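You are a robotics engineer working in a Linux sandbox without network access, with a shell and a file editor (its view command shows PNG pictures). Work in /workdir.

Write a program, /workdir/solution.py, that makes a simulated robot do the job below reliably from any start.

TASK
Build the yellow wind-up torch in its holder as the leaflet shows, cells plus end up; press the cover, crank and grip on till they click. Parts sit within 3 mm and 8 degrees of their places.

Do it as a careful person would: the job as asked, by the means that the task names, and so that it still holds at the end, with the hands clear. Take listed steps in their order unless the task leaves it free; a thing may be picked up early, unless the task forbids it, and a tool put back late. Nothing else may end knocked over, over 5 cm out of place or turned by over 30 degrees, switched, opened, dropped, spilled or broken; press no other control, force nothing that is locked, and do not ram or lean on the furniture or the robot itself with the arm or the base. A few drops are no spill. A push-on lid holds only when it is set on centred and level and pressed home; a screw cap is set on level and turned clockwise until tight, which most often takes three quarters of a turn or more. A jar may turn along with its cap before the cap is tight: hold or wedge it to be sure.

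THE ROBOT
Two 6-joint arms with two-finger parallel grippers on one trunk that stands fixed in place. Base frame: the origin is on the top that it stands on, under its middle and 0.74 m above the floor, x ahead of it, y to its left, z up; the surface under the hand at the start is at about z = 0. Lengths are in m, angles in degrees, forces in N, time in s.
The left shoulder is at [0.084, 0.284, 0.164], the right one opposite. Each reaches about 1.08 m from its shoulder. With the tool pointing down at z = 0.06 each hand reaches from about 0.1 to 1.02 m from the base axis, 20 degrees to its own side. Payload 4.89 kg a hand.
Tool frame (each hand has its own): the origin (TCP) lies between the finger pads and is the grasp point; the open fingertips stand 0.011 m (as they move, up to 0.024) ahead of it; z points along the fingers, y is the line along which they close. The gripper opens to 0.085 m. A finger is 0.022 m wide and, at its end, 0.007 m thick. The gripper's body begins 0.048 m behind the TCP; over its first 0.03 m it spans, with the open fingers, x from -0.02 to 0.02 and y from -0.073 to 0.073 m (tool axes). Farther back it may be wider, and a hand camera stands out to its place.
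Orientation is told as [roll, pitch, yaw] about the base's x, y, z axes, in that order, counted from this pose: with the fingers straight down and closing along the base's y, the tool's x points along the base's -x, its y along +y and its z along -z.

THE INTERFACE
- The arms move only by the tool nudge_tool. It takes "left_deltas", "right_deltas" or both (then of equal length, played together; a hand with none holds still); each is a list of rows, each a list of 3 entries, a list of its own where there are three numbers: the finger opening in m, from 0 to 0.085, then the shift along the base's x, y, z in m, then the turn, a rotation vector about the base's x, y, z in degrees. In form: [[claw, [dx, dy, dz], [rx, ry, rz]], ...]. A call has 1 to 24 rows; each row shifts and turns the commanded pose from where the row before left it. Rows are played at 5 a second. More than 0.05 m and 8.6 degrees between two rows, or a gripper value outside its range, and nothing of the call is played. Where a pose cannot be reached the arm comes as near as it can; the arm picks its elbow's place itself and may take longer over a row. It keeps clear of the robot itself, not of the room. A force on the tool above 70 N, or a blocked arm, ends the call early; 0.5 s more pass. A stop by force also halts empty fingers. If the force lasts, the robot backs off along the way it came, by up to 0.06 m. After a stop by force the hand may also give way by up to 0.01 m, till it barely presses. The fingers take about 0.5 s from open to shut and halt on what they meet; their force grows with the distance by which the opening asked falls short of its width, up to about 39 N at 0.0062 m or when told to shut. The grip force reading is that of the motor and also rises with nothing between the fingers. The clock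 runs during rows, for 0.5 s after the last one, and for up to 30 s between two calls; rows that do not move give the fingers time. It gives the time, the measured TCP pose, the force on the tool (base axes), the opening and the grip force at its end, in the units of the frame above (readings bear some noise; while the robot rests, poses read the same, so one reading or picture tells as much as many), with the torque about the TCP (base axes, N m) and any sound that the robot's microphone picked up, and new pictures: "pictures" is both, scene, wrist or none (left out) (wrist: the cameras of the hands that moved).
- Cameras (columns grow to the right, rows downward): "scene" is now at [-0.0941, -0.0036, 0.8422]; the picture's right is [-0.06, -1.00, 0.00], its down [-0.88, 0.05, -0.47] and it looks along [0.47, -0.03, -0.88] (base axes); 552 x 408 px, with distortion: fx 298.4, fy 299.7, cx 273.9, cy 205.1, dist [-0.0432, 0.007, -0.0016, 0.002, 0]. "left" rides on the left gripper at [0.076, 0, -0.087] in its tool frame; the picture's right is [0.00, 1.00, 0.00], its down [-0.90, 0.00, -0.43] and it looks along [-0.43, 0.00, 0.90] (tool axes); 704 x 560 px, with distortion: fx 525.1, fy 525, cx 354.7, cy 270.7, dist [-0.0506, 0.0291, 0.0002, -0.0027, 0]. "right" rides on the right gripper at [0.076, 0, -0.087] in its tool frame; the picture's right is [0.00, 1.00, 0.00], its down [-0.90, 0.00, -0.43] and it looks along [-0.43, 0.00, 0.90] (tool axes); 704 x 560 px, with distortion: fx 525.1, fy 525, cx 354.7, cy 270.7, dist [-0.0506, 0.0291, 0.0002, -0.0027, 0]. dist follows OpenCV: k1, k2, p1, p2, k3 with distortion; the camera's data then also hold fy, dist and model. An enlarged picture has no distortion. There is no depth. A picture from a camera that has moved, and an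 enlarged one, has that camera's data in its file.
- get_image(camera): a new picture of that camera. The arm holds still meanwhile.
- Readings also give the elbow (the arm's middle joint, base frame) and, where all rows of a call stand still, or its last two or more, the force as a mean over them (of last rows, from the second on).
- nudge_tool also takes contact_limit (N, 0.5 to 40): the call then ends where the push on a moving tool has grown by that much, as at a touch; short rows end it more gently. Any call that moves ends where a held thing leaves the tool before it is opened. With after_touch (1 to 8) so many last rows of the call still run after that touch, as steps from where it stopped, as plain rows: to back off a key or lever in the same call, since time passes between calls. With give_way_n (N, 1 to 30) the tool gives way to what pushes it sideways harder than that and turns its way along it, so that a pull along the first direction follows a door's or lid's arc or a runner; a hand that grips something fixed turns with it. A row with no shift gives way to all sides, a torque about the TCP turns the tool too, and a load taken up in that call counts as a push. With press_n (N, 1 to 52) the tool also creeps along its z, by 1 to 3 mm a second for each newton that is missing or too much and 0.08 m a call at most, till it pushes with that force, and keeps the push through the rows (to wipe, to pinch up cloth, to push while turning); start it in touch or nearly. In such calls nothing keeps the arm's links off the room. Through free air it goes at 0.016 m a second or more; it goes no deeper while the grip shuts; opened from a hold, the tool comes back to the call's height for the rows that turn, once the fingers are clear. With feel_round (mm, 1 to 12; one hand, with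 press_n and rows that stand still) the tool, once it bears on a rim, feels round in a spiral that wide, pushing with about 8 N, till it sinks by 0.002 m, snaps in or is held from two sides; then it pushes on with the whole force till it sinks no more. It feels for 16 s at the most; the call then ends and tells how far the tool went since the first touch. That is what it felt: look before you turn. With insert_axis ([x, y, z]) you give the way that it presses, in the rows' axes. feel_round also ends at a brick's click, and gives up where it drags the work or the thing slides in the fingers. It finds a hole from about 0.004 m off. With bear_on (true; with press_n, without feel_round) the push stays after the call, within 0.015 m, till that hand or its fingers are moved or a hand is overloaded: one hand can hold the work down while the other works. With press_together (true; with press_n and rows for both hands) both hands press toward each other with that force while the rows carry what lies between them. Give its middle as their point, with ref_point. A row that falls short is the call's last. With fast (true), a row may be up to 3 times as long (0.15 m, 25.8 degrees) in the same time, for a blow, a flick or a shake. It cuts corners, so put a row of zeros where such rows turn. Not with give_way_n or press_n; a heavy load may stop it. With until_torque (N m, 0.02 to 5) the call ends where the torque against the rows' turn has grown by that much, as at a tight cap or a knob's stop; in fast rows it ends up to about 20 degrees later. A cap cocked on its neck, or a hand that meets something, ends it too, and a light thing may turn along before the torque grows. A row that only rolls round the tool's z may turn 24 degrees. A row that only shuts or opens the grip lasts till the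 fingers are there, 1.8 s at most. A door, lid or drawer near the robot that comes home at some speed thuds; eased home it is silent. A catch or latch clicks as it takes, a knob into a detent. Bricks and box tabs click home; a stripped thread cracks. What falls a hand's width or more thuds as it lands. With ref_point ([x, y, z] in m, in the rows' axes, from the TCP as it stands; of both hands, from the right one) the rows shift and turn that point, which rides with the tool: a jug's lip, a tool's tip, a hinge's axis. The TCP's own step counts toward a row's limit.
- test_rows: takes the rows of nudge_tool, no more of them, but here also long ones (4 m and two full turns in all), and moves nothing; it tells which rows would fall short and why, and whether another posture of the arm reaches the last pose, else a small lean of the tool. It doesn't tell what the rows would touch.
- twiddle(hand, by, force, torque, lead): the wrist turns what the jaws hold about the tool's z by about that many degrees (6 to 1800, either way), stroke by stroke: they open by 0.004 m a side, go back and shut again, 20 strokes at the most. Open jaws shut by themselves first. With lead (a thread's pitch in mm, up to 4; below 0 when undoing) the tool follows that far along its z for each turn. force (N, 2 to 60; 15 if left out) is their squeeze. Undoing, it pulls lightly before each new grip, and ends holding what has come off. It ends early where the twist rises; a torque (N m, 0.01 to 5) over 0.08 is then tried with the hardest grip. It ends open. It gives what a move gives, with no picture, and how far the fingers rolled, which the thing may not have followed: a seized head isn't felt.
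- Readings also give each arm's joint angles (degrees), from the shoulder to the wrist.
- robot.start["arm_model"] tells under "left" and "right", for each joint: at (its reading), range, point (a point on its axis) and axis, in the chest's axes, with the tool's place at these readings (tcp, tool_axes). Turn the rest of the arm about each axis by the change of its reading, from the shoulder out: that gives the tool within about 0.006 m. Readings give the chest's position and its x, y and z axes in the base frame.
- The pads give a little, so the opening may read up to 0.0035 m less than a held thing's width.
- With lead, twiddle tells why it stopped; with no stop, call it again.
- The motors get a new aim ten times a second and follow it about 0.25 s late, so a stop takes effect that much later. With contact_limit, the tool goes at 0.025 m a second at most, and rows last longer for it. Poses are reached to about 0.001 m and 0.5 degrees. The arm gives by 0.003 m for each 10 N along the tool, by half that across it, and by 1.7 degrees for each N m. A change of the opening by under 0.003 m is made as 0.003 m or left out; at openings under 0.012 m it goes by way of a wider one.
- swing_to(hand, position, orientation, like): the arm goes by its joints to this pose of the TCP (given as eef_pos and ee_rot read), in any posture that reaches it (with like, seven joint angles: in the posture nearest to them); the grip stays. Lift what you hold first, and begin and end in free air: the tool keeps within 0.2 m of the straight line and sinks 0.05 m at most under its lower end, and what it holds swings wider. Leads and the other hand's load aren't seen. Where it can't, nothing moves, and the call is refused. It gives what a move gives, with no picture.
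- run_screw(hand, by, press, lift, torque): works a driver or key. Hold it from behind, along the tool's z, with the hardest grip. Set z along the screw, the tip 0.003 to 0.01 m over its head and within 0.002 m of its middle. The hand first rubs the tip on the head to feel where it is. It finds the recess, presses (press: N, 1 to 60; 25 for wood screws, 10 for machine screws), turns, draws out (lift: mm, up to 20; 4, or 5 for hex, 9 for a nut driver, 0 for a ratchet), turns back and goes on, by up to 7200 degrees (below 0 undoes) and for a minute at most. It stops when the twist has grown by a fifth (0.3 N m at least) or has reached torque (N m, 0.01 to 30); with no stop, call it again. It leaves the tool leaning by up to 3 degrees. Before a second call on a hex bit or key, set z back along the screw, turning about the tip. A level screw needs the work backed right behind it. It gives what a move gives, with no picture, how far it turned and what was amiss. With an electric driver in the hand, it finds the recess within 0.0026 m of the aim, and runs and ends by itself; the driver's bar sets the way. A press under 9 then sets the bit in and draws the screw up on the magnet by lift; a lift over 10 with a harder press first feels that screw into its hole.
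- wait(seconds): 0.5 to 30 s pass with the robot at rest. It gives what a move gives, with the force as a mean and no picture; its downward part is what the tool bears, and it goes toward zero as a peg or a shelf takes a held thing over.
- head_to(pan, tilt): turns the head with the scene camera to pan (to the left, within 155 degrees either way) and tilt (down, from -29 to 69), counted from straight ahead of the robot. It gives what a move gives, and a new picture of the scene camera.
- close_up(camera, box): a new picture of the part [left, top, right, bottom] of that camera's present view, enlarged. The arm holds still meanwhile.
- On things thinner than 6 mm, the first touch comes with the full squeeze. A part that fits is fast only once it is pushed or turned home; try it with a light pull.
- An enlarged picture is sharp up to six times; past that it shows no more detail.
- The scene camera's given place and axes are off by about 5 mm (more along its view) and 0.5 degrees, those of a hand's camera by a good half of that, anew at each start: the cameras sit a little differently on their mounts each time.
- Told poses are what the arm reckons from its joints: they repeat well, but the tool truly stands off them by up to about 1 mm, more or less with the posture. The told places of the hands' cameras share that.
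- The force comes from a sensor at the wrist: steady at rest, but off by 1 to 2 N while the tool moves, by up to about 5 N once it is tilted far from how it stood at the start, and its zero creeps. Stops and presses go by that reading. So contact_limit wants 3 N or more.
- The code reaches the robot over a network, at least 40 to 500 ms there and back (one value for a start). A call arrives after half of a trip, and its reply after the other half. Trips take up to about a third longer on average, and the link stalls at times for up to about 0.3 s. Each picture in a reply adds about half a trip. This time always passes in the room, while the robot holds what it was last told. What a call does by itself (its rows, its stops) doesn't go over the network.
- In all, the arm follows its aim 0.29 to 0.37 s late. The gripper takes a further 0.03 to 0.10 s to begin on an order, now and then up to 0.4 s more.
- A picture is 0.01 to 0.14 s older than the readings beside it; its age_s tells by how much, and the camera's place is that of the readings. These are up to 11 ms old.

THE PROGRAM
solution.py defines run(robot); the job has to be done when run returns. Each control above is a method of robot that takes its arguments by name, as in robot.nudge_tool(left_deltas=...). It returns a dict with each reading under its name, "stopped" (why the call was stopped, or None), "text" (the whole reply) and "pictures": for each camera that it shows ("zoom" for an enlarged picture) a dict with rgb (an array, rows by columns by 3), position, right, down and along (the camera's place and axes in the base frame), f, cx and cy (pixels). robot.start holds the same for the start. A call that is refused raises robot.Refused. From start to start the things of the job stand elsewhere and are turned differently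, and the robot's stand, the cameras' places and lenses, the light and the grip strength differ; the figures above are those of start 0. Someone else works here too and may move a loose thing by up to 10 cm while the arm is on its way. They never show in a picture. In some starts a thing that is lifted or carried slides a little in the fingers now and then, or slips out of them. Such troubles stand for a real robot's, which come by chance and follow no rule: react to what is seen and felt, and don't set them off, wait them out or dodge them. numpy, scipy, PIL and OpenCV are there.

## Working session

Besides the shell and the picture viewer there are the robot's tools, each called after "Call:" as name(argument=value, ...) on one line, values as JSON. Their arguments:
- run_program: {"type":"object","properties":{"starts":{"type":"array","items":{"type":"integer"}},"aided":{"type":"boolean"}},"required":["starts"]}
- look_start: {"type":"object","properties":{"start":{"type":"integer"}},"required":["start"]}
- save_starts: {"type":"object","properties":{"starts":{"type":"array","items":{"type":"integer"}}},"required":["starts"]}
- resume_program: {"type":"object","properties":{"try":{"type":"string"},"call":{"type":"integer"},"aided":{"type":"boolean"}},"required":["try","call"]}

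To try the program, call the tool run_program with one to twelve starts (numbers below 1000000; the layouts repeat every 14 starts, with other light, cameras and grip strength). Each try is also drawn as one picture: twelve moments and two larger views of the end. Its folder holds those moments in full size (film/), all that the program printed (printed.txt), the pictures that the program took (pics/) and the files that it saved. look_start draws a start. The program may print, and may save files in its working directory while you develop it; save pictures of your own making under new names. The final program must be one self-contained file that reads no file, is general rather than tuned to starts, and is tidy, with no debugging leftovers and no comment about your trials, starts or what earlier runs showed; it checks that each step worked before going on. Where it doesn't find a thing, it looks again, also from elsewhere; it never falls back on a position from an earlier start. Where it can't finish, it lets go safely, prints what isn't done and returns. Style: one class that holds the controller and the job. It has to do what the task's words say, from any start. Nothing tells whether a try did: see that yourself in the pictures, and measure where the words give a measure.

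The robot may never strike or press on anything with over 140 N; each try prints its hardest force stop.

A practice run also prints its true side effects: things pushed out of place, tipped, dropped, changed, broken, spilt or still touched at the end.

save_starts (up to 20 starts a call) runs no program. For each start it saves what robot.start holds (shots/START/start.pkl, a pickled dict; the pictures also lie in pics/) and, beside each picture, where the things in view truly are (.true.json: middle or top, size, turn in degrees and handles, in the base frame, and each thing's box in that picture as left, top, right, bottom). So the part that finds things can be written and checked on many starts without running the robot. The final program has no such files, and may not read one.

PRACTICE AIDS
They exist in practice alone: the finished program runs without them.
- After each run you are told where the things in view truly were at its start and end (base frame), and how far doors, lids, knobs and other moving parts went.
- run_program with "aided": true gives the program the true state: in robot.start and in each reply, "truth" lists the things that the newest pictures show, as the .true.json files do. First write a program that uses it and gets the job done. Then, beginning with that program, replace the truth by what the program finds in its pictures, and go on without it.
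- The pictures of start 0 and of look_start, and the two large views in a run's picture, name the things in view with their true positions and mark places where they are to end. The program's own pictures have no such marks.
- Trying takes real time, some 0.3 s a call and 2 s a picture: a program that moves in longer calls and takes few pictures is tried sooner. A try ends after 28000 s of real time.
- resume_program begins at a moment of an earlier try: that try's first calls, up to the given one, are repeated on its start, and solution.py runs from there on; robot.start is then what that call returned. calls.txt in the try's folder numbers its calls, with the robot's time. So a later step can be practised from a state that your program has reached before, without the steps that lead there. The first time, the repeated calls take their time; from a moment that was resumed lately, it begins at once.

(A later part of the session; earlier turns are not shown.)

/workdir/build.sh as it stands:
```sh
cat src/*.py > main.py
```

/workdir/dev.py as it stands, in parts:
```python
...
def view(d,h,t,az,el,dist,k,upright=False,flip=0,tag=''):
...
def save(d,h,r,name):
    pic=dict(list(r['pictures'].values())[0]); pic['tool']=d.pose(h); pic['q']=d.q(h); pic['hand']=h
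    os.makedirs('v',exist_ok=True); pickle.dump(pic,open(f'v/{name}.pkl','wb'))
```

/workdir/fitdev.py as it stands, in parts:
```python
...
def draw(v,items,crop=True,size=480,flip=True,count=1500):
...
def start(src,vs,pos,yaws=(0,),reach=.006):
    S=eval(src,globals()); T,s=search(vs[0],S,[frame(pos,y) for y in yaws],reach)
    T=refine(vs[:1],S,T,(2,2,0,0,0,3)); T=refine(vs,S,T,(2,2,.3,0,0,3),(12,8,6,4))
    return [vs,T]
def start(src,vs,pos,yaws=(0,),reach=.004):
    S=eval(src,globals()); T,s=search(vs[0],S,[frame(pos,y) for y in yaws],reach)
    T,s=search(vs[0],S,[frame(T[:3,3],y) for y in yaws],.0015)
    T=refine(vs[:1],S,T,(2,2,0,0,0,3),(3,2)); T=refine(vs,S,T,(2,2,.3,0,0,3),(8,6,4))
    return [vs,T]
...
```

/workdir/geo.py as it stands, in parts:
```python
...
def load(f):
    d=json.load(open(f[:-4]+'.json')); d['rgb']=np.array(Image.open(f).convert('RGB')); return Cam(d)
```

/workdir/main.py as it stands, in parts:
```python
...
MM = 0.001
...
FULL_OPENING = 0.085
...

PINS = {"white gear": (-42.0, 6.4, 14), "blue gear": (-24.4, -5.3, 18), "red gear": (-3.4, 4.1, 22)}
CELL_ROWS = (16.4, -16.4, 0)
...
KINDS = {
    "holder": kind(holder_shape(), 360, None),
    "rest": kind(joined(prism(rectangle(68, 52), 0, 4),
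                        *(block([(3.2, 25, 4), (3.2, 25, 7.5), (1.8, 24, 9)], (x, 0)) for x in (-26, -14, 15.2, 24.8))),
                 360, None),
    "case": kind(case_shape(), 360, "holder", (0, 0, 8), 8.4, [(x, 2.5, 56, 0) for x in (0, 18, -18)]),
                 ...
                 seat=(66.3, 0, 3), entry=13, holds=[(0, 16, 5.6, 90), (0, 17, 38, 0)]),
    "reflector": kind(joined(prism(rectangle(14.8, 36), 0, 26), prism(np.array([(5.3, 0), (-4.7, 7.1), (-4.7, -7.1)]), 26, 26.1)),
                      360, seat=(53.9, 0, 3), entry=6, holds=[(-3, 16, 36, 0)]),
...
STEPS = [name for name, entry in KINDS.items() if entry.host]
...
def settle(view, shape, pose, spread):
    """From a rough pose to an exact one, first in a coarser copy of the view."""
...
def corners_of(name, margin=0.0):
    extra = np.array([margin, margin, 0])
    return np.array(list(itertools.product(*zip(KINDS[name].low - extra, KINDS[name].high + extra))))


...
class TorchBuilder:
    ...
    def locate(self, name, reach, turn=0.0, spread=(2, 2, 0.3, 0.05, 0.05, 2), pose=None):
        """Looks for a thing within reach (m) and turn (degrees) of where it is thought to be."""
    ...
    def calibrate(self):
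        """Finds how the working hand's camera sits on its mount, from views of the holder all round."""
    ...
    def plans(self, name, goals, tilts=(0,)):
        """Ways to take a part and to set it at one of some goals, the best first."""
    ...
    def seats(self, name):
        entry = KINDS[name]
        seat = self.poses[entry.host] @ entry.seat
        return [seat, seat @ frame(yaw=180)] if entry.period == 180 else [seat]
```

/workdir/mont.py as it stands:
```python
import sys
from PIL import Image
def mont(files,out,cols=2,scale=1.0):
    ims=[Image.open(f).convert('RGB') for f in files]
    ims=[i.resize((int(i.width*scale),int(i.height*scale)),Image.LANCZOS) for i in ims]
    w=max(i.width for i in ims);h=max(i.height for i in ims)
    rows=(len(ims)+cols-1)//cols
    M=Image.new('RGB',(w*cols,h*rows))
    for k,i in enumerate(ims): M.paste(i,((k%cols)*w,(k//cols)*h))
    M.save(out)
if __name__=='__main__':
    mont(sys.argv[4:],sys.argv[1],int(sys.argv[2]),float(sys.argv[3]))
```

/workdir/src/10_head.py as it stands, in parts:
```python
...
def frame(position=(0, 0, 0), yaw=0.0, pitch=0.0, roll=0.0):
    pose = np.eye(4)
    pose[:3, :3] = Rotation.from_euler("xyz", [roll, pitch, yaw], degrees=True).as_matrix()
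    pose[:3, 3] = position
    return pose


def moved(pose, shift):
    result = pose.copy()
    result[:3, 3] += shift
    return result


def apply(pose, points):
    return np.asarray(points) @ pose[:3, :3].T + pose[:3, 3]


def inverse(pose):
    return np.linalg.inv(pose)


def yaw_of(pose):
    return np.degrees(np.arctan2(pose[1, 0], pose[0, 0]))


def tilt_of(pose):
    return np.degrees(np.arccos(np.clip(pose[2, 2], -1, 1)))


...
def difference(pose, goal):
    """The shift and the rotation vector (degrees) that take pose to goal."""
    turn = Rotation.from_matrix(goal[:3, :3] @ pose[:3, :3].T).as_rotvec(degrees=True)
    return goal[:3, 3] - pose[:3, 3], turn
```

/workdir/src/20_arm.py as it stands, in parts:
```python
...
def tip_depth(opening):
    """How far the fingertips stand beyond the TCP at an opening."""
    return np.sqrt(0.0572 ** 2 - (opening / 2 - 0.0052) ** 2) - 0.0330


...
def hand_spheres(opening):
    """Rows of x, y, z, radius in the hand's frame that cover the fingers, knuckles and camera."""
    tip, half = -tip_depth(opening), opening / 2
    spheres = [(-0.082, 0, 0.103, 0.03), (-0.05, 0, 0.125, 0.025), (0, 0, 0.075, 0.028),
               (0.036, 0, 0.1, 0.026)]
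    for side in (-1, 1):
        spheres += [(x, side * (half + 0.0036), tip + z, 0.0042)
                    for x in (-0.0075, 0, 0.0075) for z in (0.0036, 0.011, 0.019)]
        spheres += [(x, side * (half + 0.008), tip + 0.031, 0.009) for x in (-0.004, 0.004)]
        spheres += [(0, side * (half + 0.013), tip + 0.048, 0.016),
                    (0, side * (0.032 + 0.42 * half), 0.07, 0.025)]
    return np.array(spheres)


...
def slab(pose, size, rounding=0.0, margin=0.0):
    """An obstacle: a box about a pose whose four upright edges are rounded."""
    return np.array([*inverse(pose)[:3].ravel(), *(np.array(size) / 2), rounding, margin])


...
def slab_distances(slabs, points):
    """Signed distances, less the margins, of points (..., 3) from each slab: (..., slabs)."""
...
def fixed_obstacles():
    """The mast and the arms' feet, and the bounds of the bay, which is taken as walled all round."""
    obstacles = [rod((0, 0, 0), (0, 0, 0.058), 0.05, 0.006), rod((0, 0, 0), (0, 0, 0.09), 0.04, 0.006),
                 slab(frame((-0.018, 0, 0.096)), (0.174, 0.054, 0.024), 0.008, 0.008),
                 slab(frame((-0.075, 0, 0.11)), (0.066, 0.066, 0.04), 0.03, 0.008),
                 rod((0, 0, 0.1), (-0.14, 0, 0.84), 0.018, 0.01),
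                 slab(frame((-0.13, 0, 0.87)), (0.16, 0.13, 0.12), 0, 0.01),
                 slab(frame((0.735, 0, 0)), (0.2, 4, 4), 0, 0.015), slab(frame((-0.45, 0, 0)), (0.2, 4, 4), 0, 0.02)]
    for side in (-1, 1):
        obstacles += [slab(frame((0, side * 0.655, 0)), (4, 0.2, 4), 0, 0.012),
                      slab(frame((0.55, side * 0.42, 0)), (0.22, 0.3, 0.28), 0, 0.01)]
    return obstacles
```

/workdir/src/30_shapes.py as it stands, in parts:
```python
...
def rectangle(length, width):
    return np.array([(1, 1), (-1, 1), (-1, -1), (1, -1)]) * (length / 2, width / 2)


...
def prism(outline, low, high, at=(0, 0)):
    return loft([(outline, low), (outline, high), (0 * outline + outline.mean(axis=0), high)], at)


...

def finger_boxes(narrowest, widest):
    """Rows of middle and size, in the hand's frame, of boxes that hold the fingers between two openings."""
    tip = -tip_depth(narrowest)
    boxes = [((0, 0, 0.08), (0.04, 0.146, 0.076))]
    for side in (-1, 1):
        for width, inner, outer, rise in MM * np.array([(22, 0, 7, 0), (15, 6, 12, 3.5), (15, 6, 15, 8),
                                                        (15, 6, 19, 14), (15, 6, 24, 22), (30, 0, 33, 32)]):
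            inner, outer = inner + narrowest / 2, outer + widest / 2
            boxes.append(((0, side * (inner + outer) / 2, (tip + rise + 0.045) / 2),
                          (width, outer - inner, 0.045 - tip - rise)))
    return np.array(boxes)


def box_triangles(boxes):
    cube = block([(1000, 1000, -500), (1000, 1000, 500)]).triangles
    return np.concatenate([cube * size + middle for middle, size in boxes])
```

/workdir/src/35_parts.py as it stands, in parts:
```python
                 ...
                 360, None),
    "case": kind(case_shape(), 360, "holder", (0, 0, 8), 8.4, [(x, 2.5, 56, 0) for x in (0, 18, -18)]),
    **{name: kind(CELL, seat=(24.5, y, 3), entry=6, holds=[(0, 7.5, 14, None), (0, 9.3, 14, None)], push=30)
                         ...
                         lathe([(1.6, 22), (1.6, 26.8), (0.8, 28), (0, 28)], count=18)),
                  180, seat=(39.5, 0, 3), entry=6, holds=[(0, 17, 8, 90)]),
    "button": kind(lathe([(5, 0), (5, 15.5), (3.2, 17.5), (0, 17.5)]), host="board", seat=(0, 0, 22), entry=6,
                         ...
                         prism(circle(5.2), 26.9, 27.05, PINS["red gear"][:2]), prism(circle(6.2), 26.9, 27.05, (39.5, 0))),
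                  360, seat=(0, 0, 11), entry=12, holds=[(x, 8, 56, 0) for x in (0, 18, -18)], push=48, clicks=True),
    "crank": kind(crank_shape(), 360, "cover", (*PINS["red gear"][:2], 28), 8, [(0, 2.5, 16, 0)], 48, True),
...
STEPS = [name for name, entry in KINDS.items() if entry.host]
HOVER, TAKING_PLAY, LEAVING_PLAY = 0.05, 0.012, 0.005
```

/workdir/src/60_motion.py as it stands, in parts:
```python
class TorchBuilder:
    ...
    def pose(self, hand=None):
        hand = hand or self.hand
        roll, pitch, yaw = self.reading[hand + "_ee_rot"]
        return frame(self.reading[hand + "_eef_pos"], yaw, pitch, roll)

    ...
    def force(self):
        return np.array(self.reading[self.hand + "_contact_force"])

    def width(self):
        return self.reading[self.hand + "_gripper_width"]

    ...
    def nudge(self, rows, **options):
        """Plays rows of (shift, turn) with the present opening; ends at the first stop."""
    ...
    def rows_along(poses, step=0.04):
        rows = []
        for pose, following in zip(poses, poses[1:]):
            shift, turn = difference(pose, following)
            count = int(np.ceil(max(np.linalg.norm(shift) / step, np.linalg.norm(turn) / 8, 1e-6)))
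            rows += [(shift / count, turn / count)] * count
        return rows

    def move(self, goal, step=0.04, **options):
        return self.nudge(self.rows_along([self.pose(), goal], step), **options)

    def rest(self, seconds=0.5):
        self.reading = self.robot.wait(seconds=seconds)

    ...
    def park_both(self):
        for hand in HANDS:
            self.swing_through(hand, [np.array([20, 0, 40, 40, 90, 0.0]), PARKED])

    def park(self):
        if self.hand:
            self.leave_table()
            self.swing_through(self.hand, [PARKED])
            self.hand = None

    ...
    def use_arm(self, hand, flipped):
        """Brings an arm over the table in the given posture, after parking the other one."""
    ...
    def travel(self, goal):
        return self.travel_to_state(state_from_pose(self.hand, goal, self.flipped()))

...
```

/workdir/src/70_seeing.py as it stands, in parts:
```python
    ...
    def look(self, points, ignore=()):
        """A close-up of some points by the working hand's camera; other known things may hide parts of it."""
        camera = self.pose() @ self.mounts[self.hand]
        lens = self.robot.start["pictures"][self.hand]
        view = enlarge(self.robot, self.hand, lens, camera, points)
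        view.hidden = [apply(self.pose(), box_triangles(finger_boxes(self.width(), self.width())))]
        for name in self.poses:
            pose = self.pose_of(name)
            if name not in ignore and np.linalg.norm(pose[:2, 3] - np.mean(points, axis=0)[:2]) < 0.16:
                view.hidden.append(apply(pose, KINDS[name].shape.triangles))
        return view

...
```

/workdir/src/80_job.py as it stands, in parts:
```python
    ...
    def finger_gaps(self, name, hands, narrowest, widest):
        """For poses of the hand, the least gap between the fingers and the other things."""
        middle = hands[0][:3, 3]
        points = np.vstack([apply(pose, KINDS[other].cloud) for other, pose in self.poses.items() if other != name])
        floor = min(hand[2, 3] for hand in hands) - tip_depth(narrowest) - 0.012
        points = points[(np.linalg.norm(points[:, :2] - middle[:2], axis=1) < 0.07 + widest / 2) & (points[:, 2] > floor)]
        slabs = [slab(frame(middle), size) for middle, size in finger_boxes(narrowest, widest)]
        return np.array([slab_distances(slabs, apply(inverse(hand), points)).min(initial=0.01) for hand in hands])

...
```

```bash
cd /workdir && python mont.py tmp/m.png 3 1.15 runs/004_start0/pics/006_scene.png runs/005_start4/pics/006_scene.png runs/005_start8/pics/006_scene.png runs/005_start10/pics/006_scene.png runs/005_start7/pics/006_scene.png runs/005_start12/pics/006_scene.png; cat runs/005_start10/pics/007_zoom.json runs/005_start10/pics/006_scene.json; python -c "
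from PIL import Image
print(Image.open('runs/005_start10/pics/007_zoom.png').size)"
```

```text
{"position": [-0.1027, 0.0, 0.8349], "right": [0.001, -1.0, 0.0], "down": [-0.9315, -0.0009, -0.3638], "along": [0.3638, 0.0004, -0.9315], "f": 1326.7, "cx": 660.3, "cy": -78.1, "age_s": 0.081}{"position": [-0.1027, 0.0, 0.8349], "right": [0.0008, -1.0, 0.0], "down": [-0.9315, -0.0008, -0.3638], "along": [0.3638, 0.0003, -0.9315], "f": 270.0, "cx": 273.9, "cy": 205.1, "fy": 271.1, "dist": [-0.0432, 0.007, -0.0016, 0.002, 0], "model": "radial", "age_s": 0.081}(552, 411)
```

View /workdir/tmp/m.png

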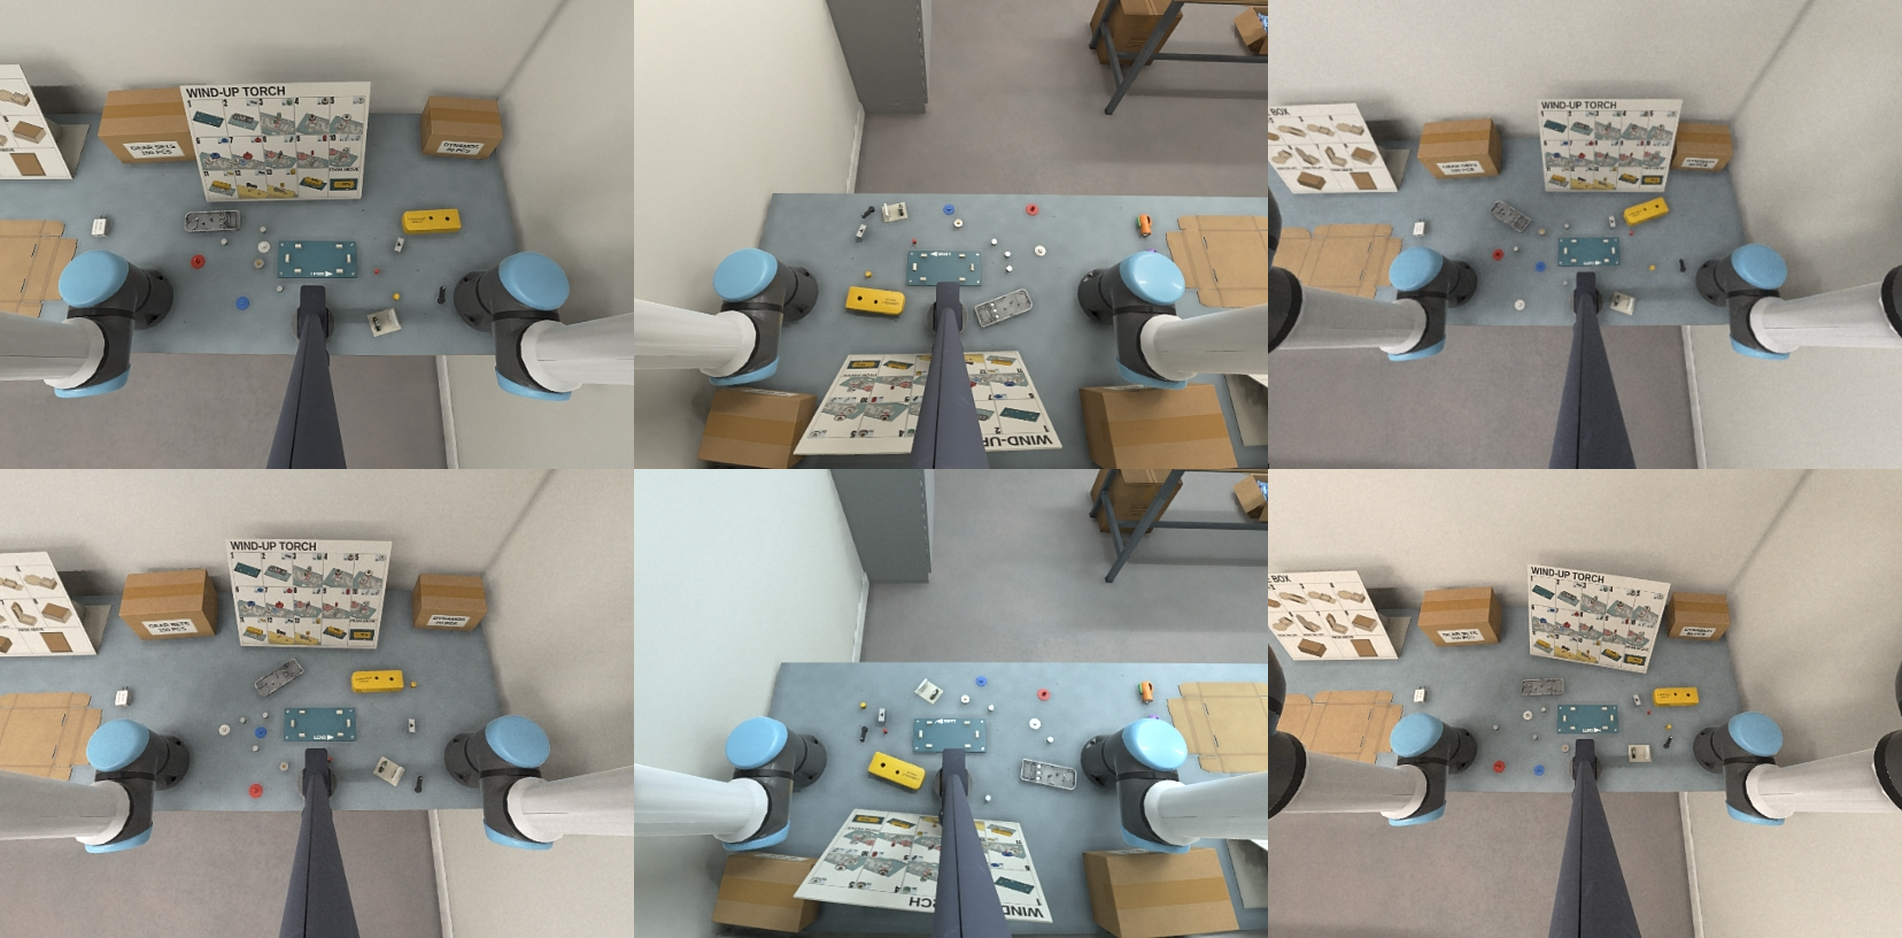

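```bash
cd /workdir && cat >> src/60_motion.py <<'EOF'

    def glide(self, goal, step=0.04, **options):
        """Moves straight to a pose and trims away what is left over."""
        for _ in range(3):
            still = [(np.zeros(3), np.zeros(3))]
            if self.nudge(self.rows_along([self.pose(), goal], step) + still, **options):
                return False
            shift, turn = difference(self.pose(), goal)
            if np.linalg.norm(shift) < 0.22 * MM and np.linalg.norm(turn) < 0.3:
                break
            options = {}
        return np.linalg.norm(shift) < 1.5 * MM

    def set_fingers(self, opening):
        self.opening[self.hand] = min(opening, FULL_OPENING)
        self.nudge([(np.zeros(3), np.zeros(3))] * 3)
EOF
sh build.sh
cat > dv.py <<'EOF'
import sys; sys.path.insert(0,'/workdir')
import os,pickle,time,glob,json
from fitdev import *
NAMES={'blue gear':'blue gear','bottom case':'case','crank arm':'crank','crank grip':'grip','dynamo':'dynamo','flat lens':'lens','push button':'button','red gear':'red gear','short cell':'cell','switch board':'board','top cover':'cover','triple reflector':'reflector','white gear':'white gear'}
def truth_poses(tr):
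    P={}; n=0
    for t in tr:
        k=NAMES.get(t['name'])
        if not k: continue
        if k=='cell': n+=1; k=f'cell {n}'
        T=frame((*t['centre'][:2],t['foot_top_z'][0]),t['yaw'])
        P[k]=T@frame((-.014,0,0)) if k=='crank' else T
    if 'board' in P and 'lens' in P:
        d=P['lens'][:3,3]-P['board'][:3,3]; c=(P['lens'][:3,3]+P['board'][:3,3])/2
        P['rest']=frame((c[0],c[1],0),np.degrees(np.arctan2(d[1],d[0])))
    return P
def layout(k):
    d='runs/004_start0' if k==0 else 'runs/006_start13' if k==13 else f'runs/005_start{k}'
    P=truth_poses(json.load(open('/workdir/'+d+'/truth.json')))
    if 'cell 3' not in P: P['cell 3']=frame((.06,.065,0))
    P['holder']=frame((.135,.011,0),90) if k in(4,7) else frame((.165,-.01,0),-90)
    return P
def leaf(k):
    if k in (4,7): return [slab(frame((-.085,.03,0),180)@frame(pitch=33)@frame((.1,0,.16)),(.2,.44,.32),0,.008)]
    tr=pickle.load(open(f'/workdir/shots/{k}/start.pkl','rb'))
    t=[t for t in json.load(open(f'/workdir/shots/{k}/pics/000_scene.true.json')) if t['name']=='leaflet'][0]
    return [slab(frame((*t['centre'][:2],0),t['yaw']+90)@frame((-.0965,0,0),pitch=33)@frame((.1,0,.16)),(.2,.42,.32),0,.008)]
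def mmm(T): return '[%.1f %.1f %.1f y%.1f t%.1f]'%(*(T[:3,3]*1000),yaw_of(T),tilt_of(T))
class X(TorchBuilder):
    n=0
    def note(s,tag,extra,score,view,name,pose):
        s.n+=1; os.makedirs('v',exist_ok=True); f=f'v/{s.n:03d}_{tag}_{name.replace(" ","")}'
        Image.fromarray(draw(view,[(KINDS[name].shape,pose)],size=480,count=900)).save(f+'.png')
        pickle.dump(dict(rgb=view.rgb,camera=view.camera,focal=view.focal,centre=view.centre,hidden=view.hidden,name=name,pose=pose,tool=s.pose(),score=score),open(f+'.pkl','wb'))
        print(f'  {s.n} {tag} {name} {extra} score {score:.2f} {mmm(pose)}')
EOF
ls shots/0 shots/0/pics; head -c 600 shots/0/pics/000_scene.true.json
cat > tmp/t5.py <<'EOF'
import sys; sys.path.insert(0,'/workdir')
from dv import *
for k in map(int,sys.argv[1:]):
    b=X(SimpleNamespace(start=pickle.load(open(f'shots/{k}/start.pkl','rb')))); b.poses=layout(k); b.furniture=leaf(k); b.reading=dict(b.reading)
    out=[]; t0=time.time()
    for name in STEPS:
        p=b.plans(name,b.seats(name))
        if p:
            p=p[0]; b.hand=p.hand; b.reading[p.hand+'_joint angles']=[0,0,0,0,0,-90 if p.flipped else 90,0]
            out.append(f"{name}:{p.hand[0]}{'B' if p.flipped else ''}{p.cost:.1f}")
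        else: out.append(name+':NONE')
        b.poses[name]=b.seats(name)[0]
    print(k,' '.join(out),round(time.time()-t0))
EOF
```

```text
shots/0:
pics
start.pkl

shots/0/pics:
000_left.json
000_left.png
000_left.true.json
000_right.json
000_right.png
000_right.true.json
000_scene.json
000_scene.png
000_scene.true.json
{"time_s": 0.0, "things": [{"name": "bottom case", "centre": [0.267, 0.268, 0.016], "size": [0.145, 0.056, 0.032], "yaw": -87.0, "tilt": 0, "foot_top_z": [0.0, 0.032], "box": [151, 225, 201, 247]}, {"name": "short cell", "centre": [0.087, 0.081, 0.009], "size": [0.014, 0.014, 0.017], "yaw": -103.0, "tilt": 0, "foot_top_z": [0.0, 0.017], "box": [235, 290, 241, 297]}, {"name": "short cell", "centre": [0.242, 0.131, 0.009], "size": [0.014, 0.014, 0.017], "yaw": -32.0, "tilt": 0, "foot_top_z": [0.0, 0.017], "box": [219, 238, 224, 244]}, {"name": "short cell", "centre": [0.208, 0.23, 0.009], "size"
```

```bash
cd /workdir && sed -i "s/json.load(open(f'\/workdir\/shots\/{k}\/pics\/000_scene.true.json')) if/json.load(open(f'\/workdir\/shots\/{k}\/pics\/000_scene.true.json'))['things'] if/" dv.py && export OMP_NUM_THREADS=1 && (python tmp/t5.py 0 1 2 3 4 5 6 > tmp/a.txt & python tmp/t5.py 7 8 9 10 11 12 13 > tmp/b.txt; wait; cat tmp/a.txt tmp/b.txt)
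```

```text
0 case:r5.2 cell 1:r5.6 cell 2:r4.6 cell 3:NONE dynamo:r3.5 white gear:r4.5 blue gear:r2.9 red gear:r0.5 board:NONE button:l2.7 lens:l2.8 reflector:l3.5 cover:l0.6 crank:NONE grip:l0.4 4
1 case:r6.6 cell 1:r4.4 cell 2:r4.6 cell 3:NONE dynamo:r7.2 white gear:lB8.7 blue gear:lB3.0 red gear:r2.9 board:NONE button:r1.2 lens:rB4.7 reflector:rB5.1 cover:rB2.2 crank:NONE grip:rB2.0 4
2 case:r3.9 cell 1:r4.4 cell 2:r4.6 cell 3:NONE dynamo:r3.5 white gear:r4.5 blue gear:lB5.2 red gear:r2.5 board:NONE button:l2.7 lens:l2.3 reflector:l3.5 cover:l0.6 crank:NONE grip:l0.4 4
3 case:r4.0 cell 1:r4.8 cell 2:r4.6 cell 3:NONE dynamo:r3.5 white gear:r4.5 blue gear:lB5.0 red gear:r2.7 board:NONE button:r1.0 lens:rB4.3 reflector:rB7.7 cover:rB2.1 crank:l2.8 grip:l0.4 4
4 case:NONE cell 1:NONE cell 2:l6.5 cell 3:NONE dynamo:l3.8 white gear:l5.8 blue gear:l2.9 red gear:l1.4 board:NONE button:l2.2 lens:r2.9 reflector:r4.1 cover:NONE crank:r1.8 grip:r0.5 4
5 case:r3.9 cell 1:r4.4 cell 2:r4.6 cell 3:NONE dynamo:NONE white gear:r7.1 blue gear:r1.5 red gear:r0.2 board:NONE button:l2.7 lens:rB6.0 reflector:rB5.0 cover:rB2.4 crank:rB2.7 grip:l2.7 4
6 case:r3.9 cell 1:r4.4 cell 2:r4.6 cell 3:NONE dynamo:r3.5 white gear:rB8.2 blue gear:r3.7 red gear:r0.5 board:NONE button:r1.0 lens:rB4.7 reflector:rB5.0 cover:rB2.4 crank:NONE grip:l2.4 4
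7 case:NONE cell 1:NONE cell 2:l6.5 cell 3:NONE dynamo:l3.8 white gear:l5.8 blue gear:l2.9 red gear:l1.4 board:NONE button:r2.8 lens:r0.9 reflector:r4.1 cover:NONE crank:r1.9 grip:r0.5 4
8 case:r3.9 cell 1:r4.4 cell 2:NONE cell 3:NONE dynamo:r3.5 white gear:r5.3 blue gear:r1.5 red gear:r0.4 board:NONE button:l2.7 lens:NONE reflector:l3.5 cover:l0.6 crank:NONE grip:l0.4 4
9 case:r3.9 cell 1:r4.4 cell 2:r4.6 cell 3:NONE dynamo:r3.5 white gear:r4.5 blue gear:NONE red gear:r0.2 board:NONE button:r2.1 lens:rB5.1 reflector:rB5.0 cover:rB2.3 crank:l2.8 grip:l0.4 4
10 case:l3.9 cell 1:r6.4 cell 2:r4.6 cell 3:NONE dynamo:rB8.9 white gear:r6.5 blue gear:r1.5 red gear:NONE board:NONE button:NONE lens:l2.9 reflector:l3.5 cover:l0.6 crank:l1.4 grip:l0.4 4
11 case:r3.9 cell 1:r4.4 cell 2:r4.6 cell 3:NONE dynamo:r3.5 white gear:r4.5 blue gear:lB5.0 red gear:lB2.0 board:NONE button:l2.7 lens:rB4.7 reflector:rB5.0 cover:rB5.1 crank:NONE grip:l3.5 4
12 case:r3.9 cell 1:r4.4 cell 2:r5.0 cell 3:NONE dynamo:NONE white gear:r4.5 blue gear:NONE red gear:r0.5 board:NONE button:l2.7 lens:l0.9 reflector:l3.5 cover:l0.6 crank:l0.8 grip:l0.5 4
13 case:r3.9 cell 1:r6.2 cell 2:r4.6 cell 3:NONE dynamo:r3.5 white gear:r4.5 blue gear:lB5.0 red gear:lB1.8 board:NONE button:NONE lens:NONE reflector:rB7.1 cover:rB2.1 crank:l2.7 grip:l3.5 4
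```

```bash
cd /workdir && python - <<'EOF'
s=open('src/30_shapes.py').read()
a=s.index('def finger_boxes(')
s=s[:a]+'''# A finger's pad, carrier and knuckle: half width, inner and outer face from the pad's face, height over
# the tip, and how the outer face slopes from there.
FINGER = np.array([(11, 0, 7.2, 0, 0), (7.5, 6, 10.2, 3.5, 470), (15, 0, 33, 33, 0)]) * MM


def finger_distances(points, narrowest, widest):
    """Signed distances of points in the hand's frame from the fingers, between two openings."""
    x, y, z = np.abs(points[:, :1]), np.abs(points[:, 1:2]), points[:, 2:] + tip_depth(narrowest)
    half_width, inner, outer, rise, slope = FINGER.T
    beyond = y - widest / 2 - outer - slope * np.maximum(z - rise, 0)
    gaps = np.stack([x - half_width, np.maximum(narrowest / 2 + inner - y, beyond), rise - z])
    return (np.linalg.norm(np.maximum(gaps, 0), axis=0) + np.minimum(gaps.max(axis=0), 0)).min(axis=1)


def finger_triangles(opening):
    half, tip = opening / MM / 2, -tip_depth(opening) / MM
    return np.concatenate([
        prism(rectangle(2 * half_width, outer - inner + 4 * (slope > 0)), tip + rise, 70,
              (0, side * (half + (inner + outer) / 2 + 2 * (slope > 0)))).triangles
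        for half_width, inner, outer, rise, slope in FINGER / MM for side in (-1, 1)])
'''
open('src/30_shapes.py','w').write(s)
s=open('src/70_seeing.py').read()
s=s.replace("box_triangles(finger_boxes(self.width(), self.width()))","finger_triangles(self.width())")
open('src/70_seeing.py','w').write(s)
s=open('src/80_job.py').read()
s=s.replace('''        slabs = [slab(frame(middle), size) for middle, size in finger_boxes(narrowest, widest)]
        return np.array([slab_distances(slabs, apply(inverse(hand), points)).min(initial=0.01) for hand in hands])''','''        return np.array([finger_distances(apply(inverse(hand), points), narrowest, widest).min(initial=0.01)
                         for hand in hands])''')
open('src/80_job.py','w').write(s)
s=open('src/20_arm.py').read()
a=s.index('    spheres = [(-0.082'); b=s.index('    return np.array(spheres)')
s=s[:a]+'''    spheres = [(-0.082, 0, 0.103, 0.03), (-0.05, 0, 0.125, 0.025), (0.036, 0, 0.1, 0.026)]
    coupler = np.linspace((half + 0.026, tip + 0.049), (0.058 + 0.04 * opening, 0.063 + 0.26 * opening), 4)
    for side in (-1, 1):
        spheres += [(x, side * (half + 0.0036), tip + z, 0.0042)
                    for x in (-0.0075, 0, 0.0075) for z in (0.0036, 0.013, 0.023)]
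        spheres += [(0, side * (half + 0.009), tip + 0.013, 0.007), (0, side * (half + 0.012), tip + 0.027, 0.009),
                    (0, side * 0.021, 0.073, 0.023)]
        spheres += [(x, side * y, z, 0.009) for x in (-0.007, 0.007) for y, z in [(half + 0.007, tip + 0.042), *coupler]]
'''+s[b:]
s=s.replace("(0.174, 0.054, 0.024), 0.008, 0.008)","(0.174, 0.053, 0.021), 0.004, 0.004)")
open('src/20_arm.py','w').write(s)
s=open('src/35_parts.py').read()
s=s.replace("[(x, 2.5, 56, 0) for x in (0, 18, -18)]","[(x, 2.5, 56, 0) for x in (0, 18, -18, -27, 34)]").replace("[(x, 8, 56, 0) for x in (0, 18, -18)]","[(x, 8, 56, 0) for x in (0, 20, -20, 40, -45)]")
s=s.replace("holds=[(0, 17, 8, 90)]","holds=[(0, 17.9, 8, 90)]").replace("0.05, 0.012, 0.005","0.05, 0.012, 0.004")
open('src/35_parts.py','w').write(s)
s=open('tmp/t5.py').read()
s=s.replace("        else: out.append(name+':NONE')","""        else:
            p=b.plans(name,[frame((.26,y,0),a) for y in (.03,-.03) for a in ((0,90) if KINDS[name].period else (0,))],(0,15,-15,30,-30,42,-42))
            out.append(name.upper()+':'+(f"{p[0].hand[0]}{'B' if p[0].flipped else ''}{p[0].cost:.1f}t{tilt_of(p[0].grasp):.0f}" if p else 'NONE'))""")
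open('tmp/t5.py','w').write(s)
EOF
sh build.sh; export OMP_NUM_THREADS=1 && (python tmp/t5.py 0 1 2 3 4 5 6 > tmp/a.txt & python tmp/t5.py 7 8 9 10 11 12 13 > tmp/b.txt; wait; cat tmp/a.txt tmp/b.txt)
```

```text
0 case:r5.4 cell 1:r5.1 cell 2:r4.6 cell 3:r7.6 dynamo:r0.9 white gear:r4.1 blue gear:r3.0 red gear:r0.4 board:rB10.8 button:rB2.2 lens:rB2.3 reflector:rB5.0 cover:rB2.2 CRANK:NONE grip:rB1.9 5
1 case:r6.8 cell 1:r4.4 cell 2:r4.6 cell 3:r7.7 dynamo:r4.6 white gear:lB8.3 blue gear:lB3.1 red gear:r3.1 board:lB10.9 button:l2.7 lens:rB4.5 reflector:rB5.1 cover:rB2.0 CRANK:l4.6t15 grip:rB2.0 5
2 case:r3.7 cell 1:r4.4 cell 2:r4.6 cell 3:r7.6 dynamo:r0.9 white gear:r4.1 blue gear:lB5.3 red gear:r2.6 board:rB9.8 button:rB2.2 lens:rB2.2 reflector:rB5.2 cover:rB2.0 CRANK:rB9.1t42 grip:l2.4 4
3 case:r3.8 cell 1:r4.8 cell 2:r4.6 cell 3:r7.7 dynamo:r0.9 white gear:r4.1 blue gear:lB5.1 red gear:r2.7 board:rB10.8 button:rB2.2 lens:rB2.3 REFLECTOR:l6.0t30 cover:rB1.9 crank:l2.8 grip:l0.4 5
4 case:lB10.2 CELL 1:l2.0t0 cell 2:l6.5 cell 3:l7.9 dynamo:l1.4 white gear:l4.7 blue gear:l2.2 red gear:l1.3 board:l6.8 button:l2.2 lens:r2.8 reflector:r3.8 cover:r2.7 crank:r2.5 grip:r0.5 9
5 case:r3.8 cell 1:r4.4 cell 2:r4.6 cell 3:r8.1 DYNAMO:r3.9t30 white gear:r6.7 blue gear:r1.6 red gear:r0.3 BOARD:r6.5t42 button:l2.7 lens:rB6.0 reflector:rB5.0 cover:rB2.3 crank:rB2.7 grip:l2.7 7
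6 case:r3.7 cell 1:r4.4 cell 2:r4.6 cell 3:r7.6 dynamo:r0.9 white gear:rB7.8 blue gear:r3.8 red gear:r0.6 BOARD:l5.4t30 button:r1.0 lens:rB4.7 reflector:rB5.0 cover:rB2.3 CRANK:rB5.5t30 grip:l2.4 5
7 case:l8.4 CELL 1:l4.0t30 cell 2:l4.5 cell 3:l7.9 dynamo:l1.4 white gear:l4.7 blue gear:l2.2 red gear:l1.3 board:l6.8 button:r2.8 lens:r0.8 reflector:r3.8 cover:r3.4 crank:r2.7 grip:r0.5 10
8 case:r3.7 cell 1:r4.4 CELL 2:r3.2t15 cell 3:r7.6 dynamo:r0.9 white gear:r4.9 blue gear:r1.6 red gear:r0.4 BOARD:l6.5t30 button:l2.7 LENS:l3.5t30 reflector:l3.5 cover:l0.5 CRANK:l4.7t30 grip:l0.4 12
9 case:r3.7 cell 1:r4.4 cell 2:r4.6 cell 3:r7.7 dynamo:r0.9 white gear:r4.1 blue gear:rB8.2 red gear:r2.3 board:rB11.8 button:rB2.2 lens:rB3.1 reflector:rB5.0 cover:rB2.1 crank:l2.8 grip:l0.4 4
10 case:l3.7 cell 1:r6.4 cell 2:r4.6 cell 3:r7.6 dynamo:rB5.4 white gear:r6.1 blue gear:r1.6 RED GEAR:r1.5t15 board:rB9.8 BUTTON:rB6.4t30 lens:rB2.3 reflector:l5.5 cover:l0.4 crank:l2.1 grip:l0.4 10
11 case:r3.8 cell 1:r4.4 cell 2:r4.6 cell 3:r7.7 dynamo:r0.9 white gear:r4.1 blue gear:lB5.1 red gear:lB2.0 board:rB11.1 button:rB2.2 lens:rB2.6 reflector:rB5.0 cover:rB3.8 CRANK:NONE grip:l3.4 4
12 case:r3.7 cell 1:r4.4 cell 2:r5.0 cell 3:r7.6 DYNAMO:r2.9t15 white gear:r4.1 BLUE GEAR:r1.7t15 red gear:r0.6 board:rB9.7 button:rB2.2 lens:rB2.3 reflector:rB5.1 cover:rB2.4 crank:l2.9 grip:l0.5 10
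13 case:r3.8 cell 1:r5.7 cell 2:r4.6 cell 3:r7.6 dynamo:r0.9 white gear:r4.1 blue gear:lB5.2 red gear:lB1.8 BOARD:NONE BUTTON:l5.7t30 LENS:l5.3t30 reflector:rB7.0 cover:rB1.9 crank:l2.7 grip:l3.3 9
```

```bash
cd /workdir && cat > solution.py <<'EOF'
import sys; sys.path.insert(0,'/workdir')
from dv import *
K=9
class Y(X):
    def err(s,goal):
        sh,t=difference(s.pose(),goal); return f'err {np.round(sh*1000,2)} {np.round(t,2)}'
    def step(s,name):
        entry=KINDS[name]
        plan=s.plans(name,s.seats(name))[0]
        s.use_arm(plan.hand,plan.flipped)
        if s.hand not in s.calibrated:
            s.poses['holder']=s.calibrate(); print('holder',mmm(s.poses['holder']))
        s.opening[s.hand]=plan.hold.width+TAKING_PLAY
        up=frame((0,0,HOVER))
        assert s.travel(s.poses[name]@plan.grasp@up)
        s.rest()
        pose,score,view=s.locate(name,0.008,6); s.note('hover',plan.hand+str(plan.flipped),score,view,name,pose); s.poses[name]=pose
        goal=pose@plan.grasp
        s.glide(goal@frame((0,0,0.02))); s.glide(goal,0.004,contact_limit=6); print(s.err(goal),s.reading['stopped'])
        p2,score,view=s.locate(name,0.002,0); s.note('open','',score,view,name,p2)
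        s.set_fingers(0); print('width',s.width(),s.reading[s.hand+'_grasp_force'],s.force())
        s.held=name; s.in_hand=inverse(s.pose())@p2; print('in hand',mmm(s.in_hand))
        s.in_hand[1,3]=(inverse(plan.grasp))[1,3]
        s.move(s.pose()@up)
        k=[np.allclose(g,plan.goal,atol=1e-2) for g in s.seats(name)]; k=k.index(True) if True in k else 0
        rel=inverse(plan.goal)@plan.release
        top=max(apply(s.poses[n],corners_of(n))[:,2].max() for n in ['holder']+s.done)
        seat=s.seats(name)[k]
        rise=top+0.012-seat[2,3]
        assert s.travel(moved(seat@rel,UP*rise)),s.reading['stopped']
        s.rest()
        p,score,view=s.locate(name,0.002,2,(1,1,.3,1,1,2)); s.note('held','',score,view,name,p)
        p3=settle(view,entry.shape,p,(3,3,3,5,5,2*(entry.period>0))); print('   tight',mmm(inverse(s.pose())@p),'free',mmm(inverse(s.pose())@p3))
        s.in_hand=inverse(s.pose())@p
        if name not in('case','cover'):
            h,score,view=s.locate(entry.host,0.002,1,(1,1,.5,.1,.1,1)); s.note('host','',score,view,entry.host,h); s.poses[entry.host]=h
        seat=s.seats(name)[k]
        if not entry.period: seat=seat@frame(yaw=yaw_of(inverse(seat)@seat@rel@s.in_hand))
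        ih=frame(s.in_hand[:3,3],yaw_of(s.in_hand))
        goal=seat@inverse(ih)
        s.glide(moved(goal,UP*rise)); s.glide(moved(goal,UP*(entry.entry+0.002))); print(s.err(moved(goal,UP*(entry.entry+0.002))))
        log=[]
        for i in range(int(entry.entry/MM)+8):
            s.nudge([(-UP*MM,np.zeros(3))]); d=(s.pose()[:3,3]-goal[:3,3])*1000; f=s.force()
            log.append('%.1f:%.0f,%.0f,%.0f'%(d[2],*f)+('!'+str(s.reading.get('sound')) if s.reading.get('sound') else ''))
            if f[2]>(10 if not entry.clicks else 45) or s.reading['stopped']: break
        print('  ',' '.join(log),s.err(goal))
        if entry.clicks:
            s.nudge([(np.zeros(3),np.zeros(3))]*10,press_n=45); print(s.err(goal),[l for l in s.reading['text'].split('\n') if 'sound' in l or 'click' in l],s.reading['stopped'])
        if s.force()[2]>4: s.nudge([(UP*s.force()[2]*0.25*MM,np.zeros(3))])
        s.held=None; s.poses[name]=seat; s.done.append(name)
        s.set_fingers(plan.hold.width+LEAVING_PLAY)
        s.move(moved(s.pose(),UP*0.045)); s.rest()
        p,score,view=s.locate(name,0.002,2,(1,1,1,1,1,2)); s.note('seat',mmm(inverse(seat)@p),score,view,name,p)
        if name in('case','board','cover','crank'): s.poses[name]=p
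def run(robot):
    b=Y(robot); b.park_both(); b.poses=layout(K); b.furniture=leaf(K); b.done=[]
    for name in STEPS[:8]: b.step(name)
    b.park()
EOF
```

```text
(no output)
```

Call:
run_program(starts=[9], aided=true)

```text
start 9: the program ran to its end; ended at 474 s after 367 calls; force stops 0; side effects: none; picture: runs/010_start9/film.png
truly, at the start (base frame, m): bottom case middle [0.299, 0.208, 0.016], turned -93.0 degrees; short cell middle [0.323, 0.026, 0.009], turned -104.0 degrees; short cell middle [0.167, 0.173, 0.009], turned -51.0 degrees; short cell middle [0.157, 0.259, 0.009], turned 11.0 degrees; dynamo middle [0.241, 0.1, 0.01], turned -50.0 degrees; white gear middle [0.226, 0.221, 0.006], turned -95.0 degrees; blue gear middle [0.049, 0.077, 0.006], turned -69.0 degrees; red gear middle [0.02, 0.245, 0.013], turned -92.0 degrees; switch board middle [0.013, -0.11, 0.018], turned -88.0 degrees; triple reflector middle [0.174, -0.167, 0.013], turned -91.0 degrees; flat lens middle [0.014, -0.15, 0.018], turned -88.0 degrees; top cover middle [0.24, -0.285, 0.014], turned -85.0 degrees; crank arm middle [0.103, -0.192, 0.008], turned 7.0 degrees; crank grip middle [0.049, -0.248, 0.008], turned -99.0 degrees; leaflet middle [0.474, 0.011, 0.133], turned -97.0 degrees; gear carton middle [0.53, 0.44, 0.065], turned -87.0 degrees
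truly, at the end (base frame, m): bottom case middle [0.165, -0.012, 0.024], turned -90.0 degrees; short cell middle [0.181, -0.037, 0.02], turned 1.0 degrees; short cell middle [0.148, -0.037, 0.02], turned -79.0 degrees; short cell middle [0.165, -0.037, 0.02], turned 122.0 degrees; dynamo middle [0.157, 0.042, 0.021], turned 27.0 degrees; white gear middle [0.171, 0.03, 0.028], turned -38.0 degrees; blue gear middle [0.16, 0.013, 0.032], turned -38.0 degrees; red gear middle [0.173, -0.028, 0.032], turned -27.0 degrees; switch board middle [0.013, -0.11, 0.018], turned -88.0 degrees; push button middle [0.226, -0.133, 0.009], turned -80.0 degrees; triple reflector middle [0.174, -0.167, 0.013], turned -91.0 degrees; flat lens middle [0.014, -0.15, 0.018], turned -88.0 degrees; top cover middle [0.24, -0.285, 0.014], turned -85.0 degrees; crank arm middle [0.103, -0.192, 0.008], turned 7.0 degrees; crank grip middle [0.049, -0.248, 0.008], turned -99.0 degrees
,5 -1.0:-1,-1,8 -1.0:-2,0,11 err [-0.08 -0.37  1.04] [-0.24 -0.23 -0.28]
  30 seat dynamo [0.4 -0.3 -0.2 y0.0 t0.2] score 0.59 [157.4 41.3 11.6 y30.4 t0.2]
  31 hover white gear rightFalse score 0.23 [225.9 218.3 -0.0 y-95.0 t0.0]
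err [-0.16  0.7  -0.6 ] [ 0.  -0.  -0.3] None
  32 open white gear  score 0.34 [226.5 221.8 0.0 y-95.0 t0.0]
width 0.0083 33.3 [-0.1 -0.4  0.5]
in hand [3.9 1.4 -29.8 y-159.8 t0.0]
  33 held white gear  score 0.37 [169.3 33.4 52.0 y-39.0 t0.1]
   tight [4.1 -0.0 -29.8 y-159.8 t0.0] free [3.6 -0.1 -29.1 y-159.8 t0.5]
  34 host case  score 0.64 [165.4 -13.2 8.8 y-89.8 t0.1]
err [ 0.15 -0.57 -0.18] [ 0.04  0.1  -0.29]
   10.8:-0,-0,0 9.5:-0,-0,0 8.6:0,-0,0 7.5:0,-0,-0 6.6:-0,0,1 5.5:-0,0,0 4.4:-0,0,0 3.4:0,0,0 2.2:0,-0,1 1.5:-0,0,0 0.3:-0,0,0 -0.7:-0,0,1 -0.7:-0,-0,3 -0.8:-1,-1,6 -0.8:-1,-2,9 -0.8:-1,0,11 err [ 0.25 -0.97  0.82] [-0.19  0.09 -0.29]
  35 seat white gear [-0.5 -0.4 0.0 y0.0 t0.1] score 0.32 [170.9 28.8 22.9 y-39.6 t0.1]
  36 hover blue gear rightTrue score 0.40 [48.1 76.8 0.0 y-69.0 t0.0]
err [ 0.7  -0.93  0.04] [-0.03 -0.36  0.1 ] None
  37 open blue gear  score 0.38 [47.6 76.2 0.1 y-69.0 t0.0]
width 0.0086 33.8 [0.  0.2 0.6]
in hand [1.0 1.2 -29.1 y60.1 t0.4]
  38 held blue gear  score 0.20 [159.5 10.5 52.7 y-39.8 t0.3]
   tight [0.9 -0.0 -29.1 y60.1 t0.3] free [0.2 0.0 -28.2 y60.1 t0.3]
  39 host case  score 0.59 [164.8 -12.6 8.8 y-88.9 t0.1]
err [-0.22  0.15  0.16] [ 0.07 -0.08 -0.1 ]
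   11.5:-0,-0,0 10.4:-0,-0,-0 9.3:-0,0,0 8.3:-0,-0,0 7.1:-0,-0,0 6.3:-0,-1,0 5.2:0,-0,-0 4.1:-0,-0,0 2.9:-0,-1,0 2.1:-0,-0,-0 0.8:-0,-0,0 -0.2:-0,-0,0 -0.9:-0,-0,2 -0.9:-0,-0,3 -0.9:-0,-1,6 -1.0:-0,-0,9 -1.0:-0,-0,11 err [-0.02  0.15  0.96] [ 0.17 -0.1  -0.1 ]
  40 seat blue gear [-0.5 0.6 0.2 y-0.0 t0.1] score 0.33 [159.1 12.4 27.0 y-38.8 t0.1]
  41 hover red gear rightFalse score 0.36 [20.0 244.8 0.0 y-92.0 t0.0]
err [ 0.04  0.45 -0.09] [ 0.31 -0.07 -0.3 ] None
  42 open red gear  score 0.35 [20.4 245.1 0.0 y-92.0 t0.0]
width 0.0115 33.8 [-0.2 -0.2  0. ]
in hand [1.1 0.2 -28.9 y-150.3 t0.3]
  43 held red gear  score 0.26 [169.2 -6.6 52.4 y-49.3 t0.8]
   tight [2.2 -0.4 -28.9 y-150.3 t0.3] free [2.2 -0.3 -28.9 y-150.3 t0.5]
  44 host case  score 0.61 [164.6 -12.8 8.8 y-89.2 t0.1]
err [0.74 0.9  0.02] [-0.31 -0.06  0.1 ]
   11.6:0,0,0 9.7:0,-0,0 8.8:0,-0,0 8.7:0,-1,3 8.7:-0,-1,6 8.7:-1,-2,9 8.6:-1,-3,12 err [ 0.64  0.6  -8.58] [-0.31 -0.06  0.1 ]
  45 seat red gear [-0.3 -2.6 -0.0 y0.0 t0.0] score 0.07 [166.6 -10.9 30.8 y-49.5 t0.1]
```

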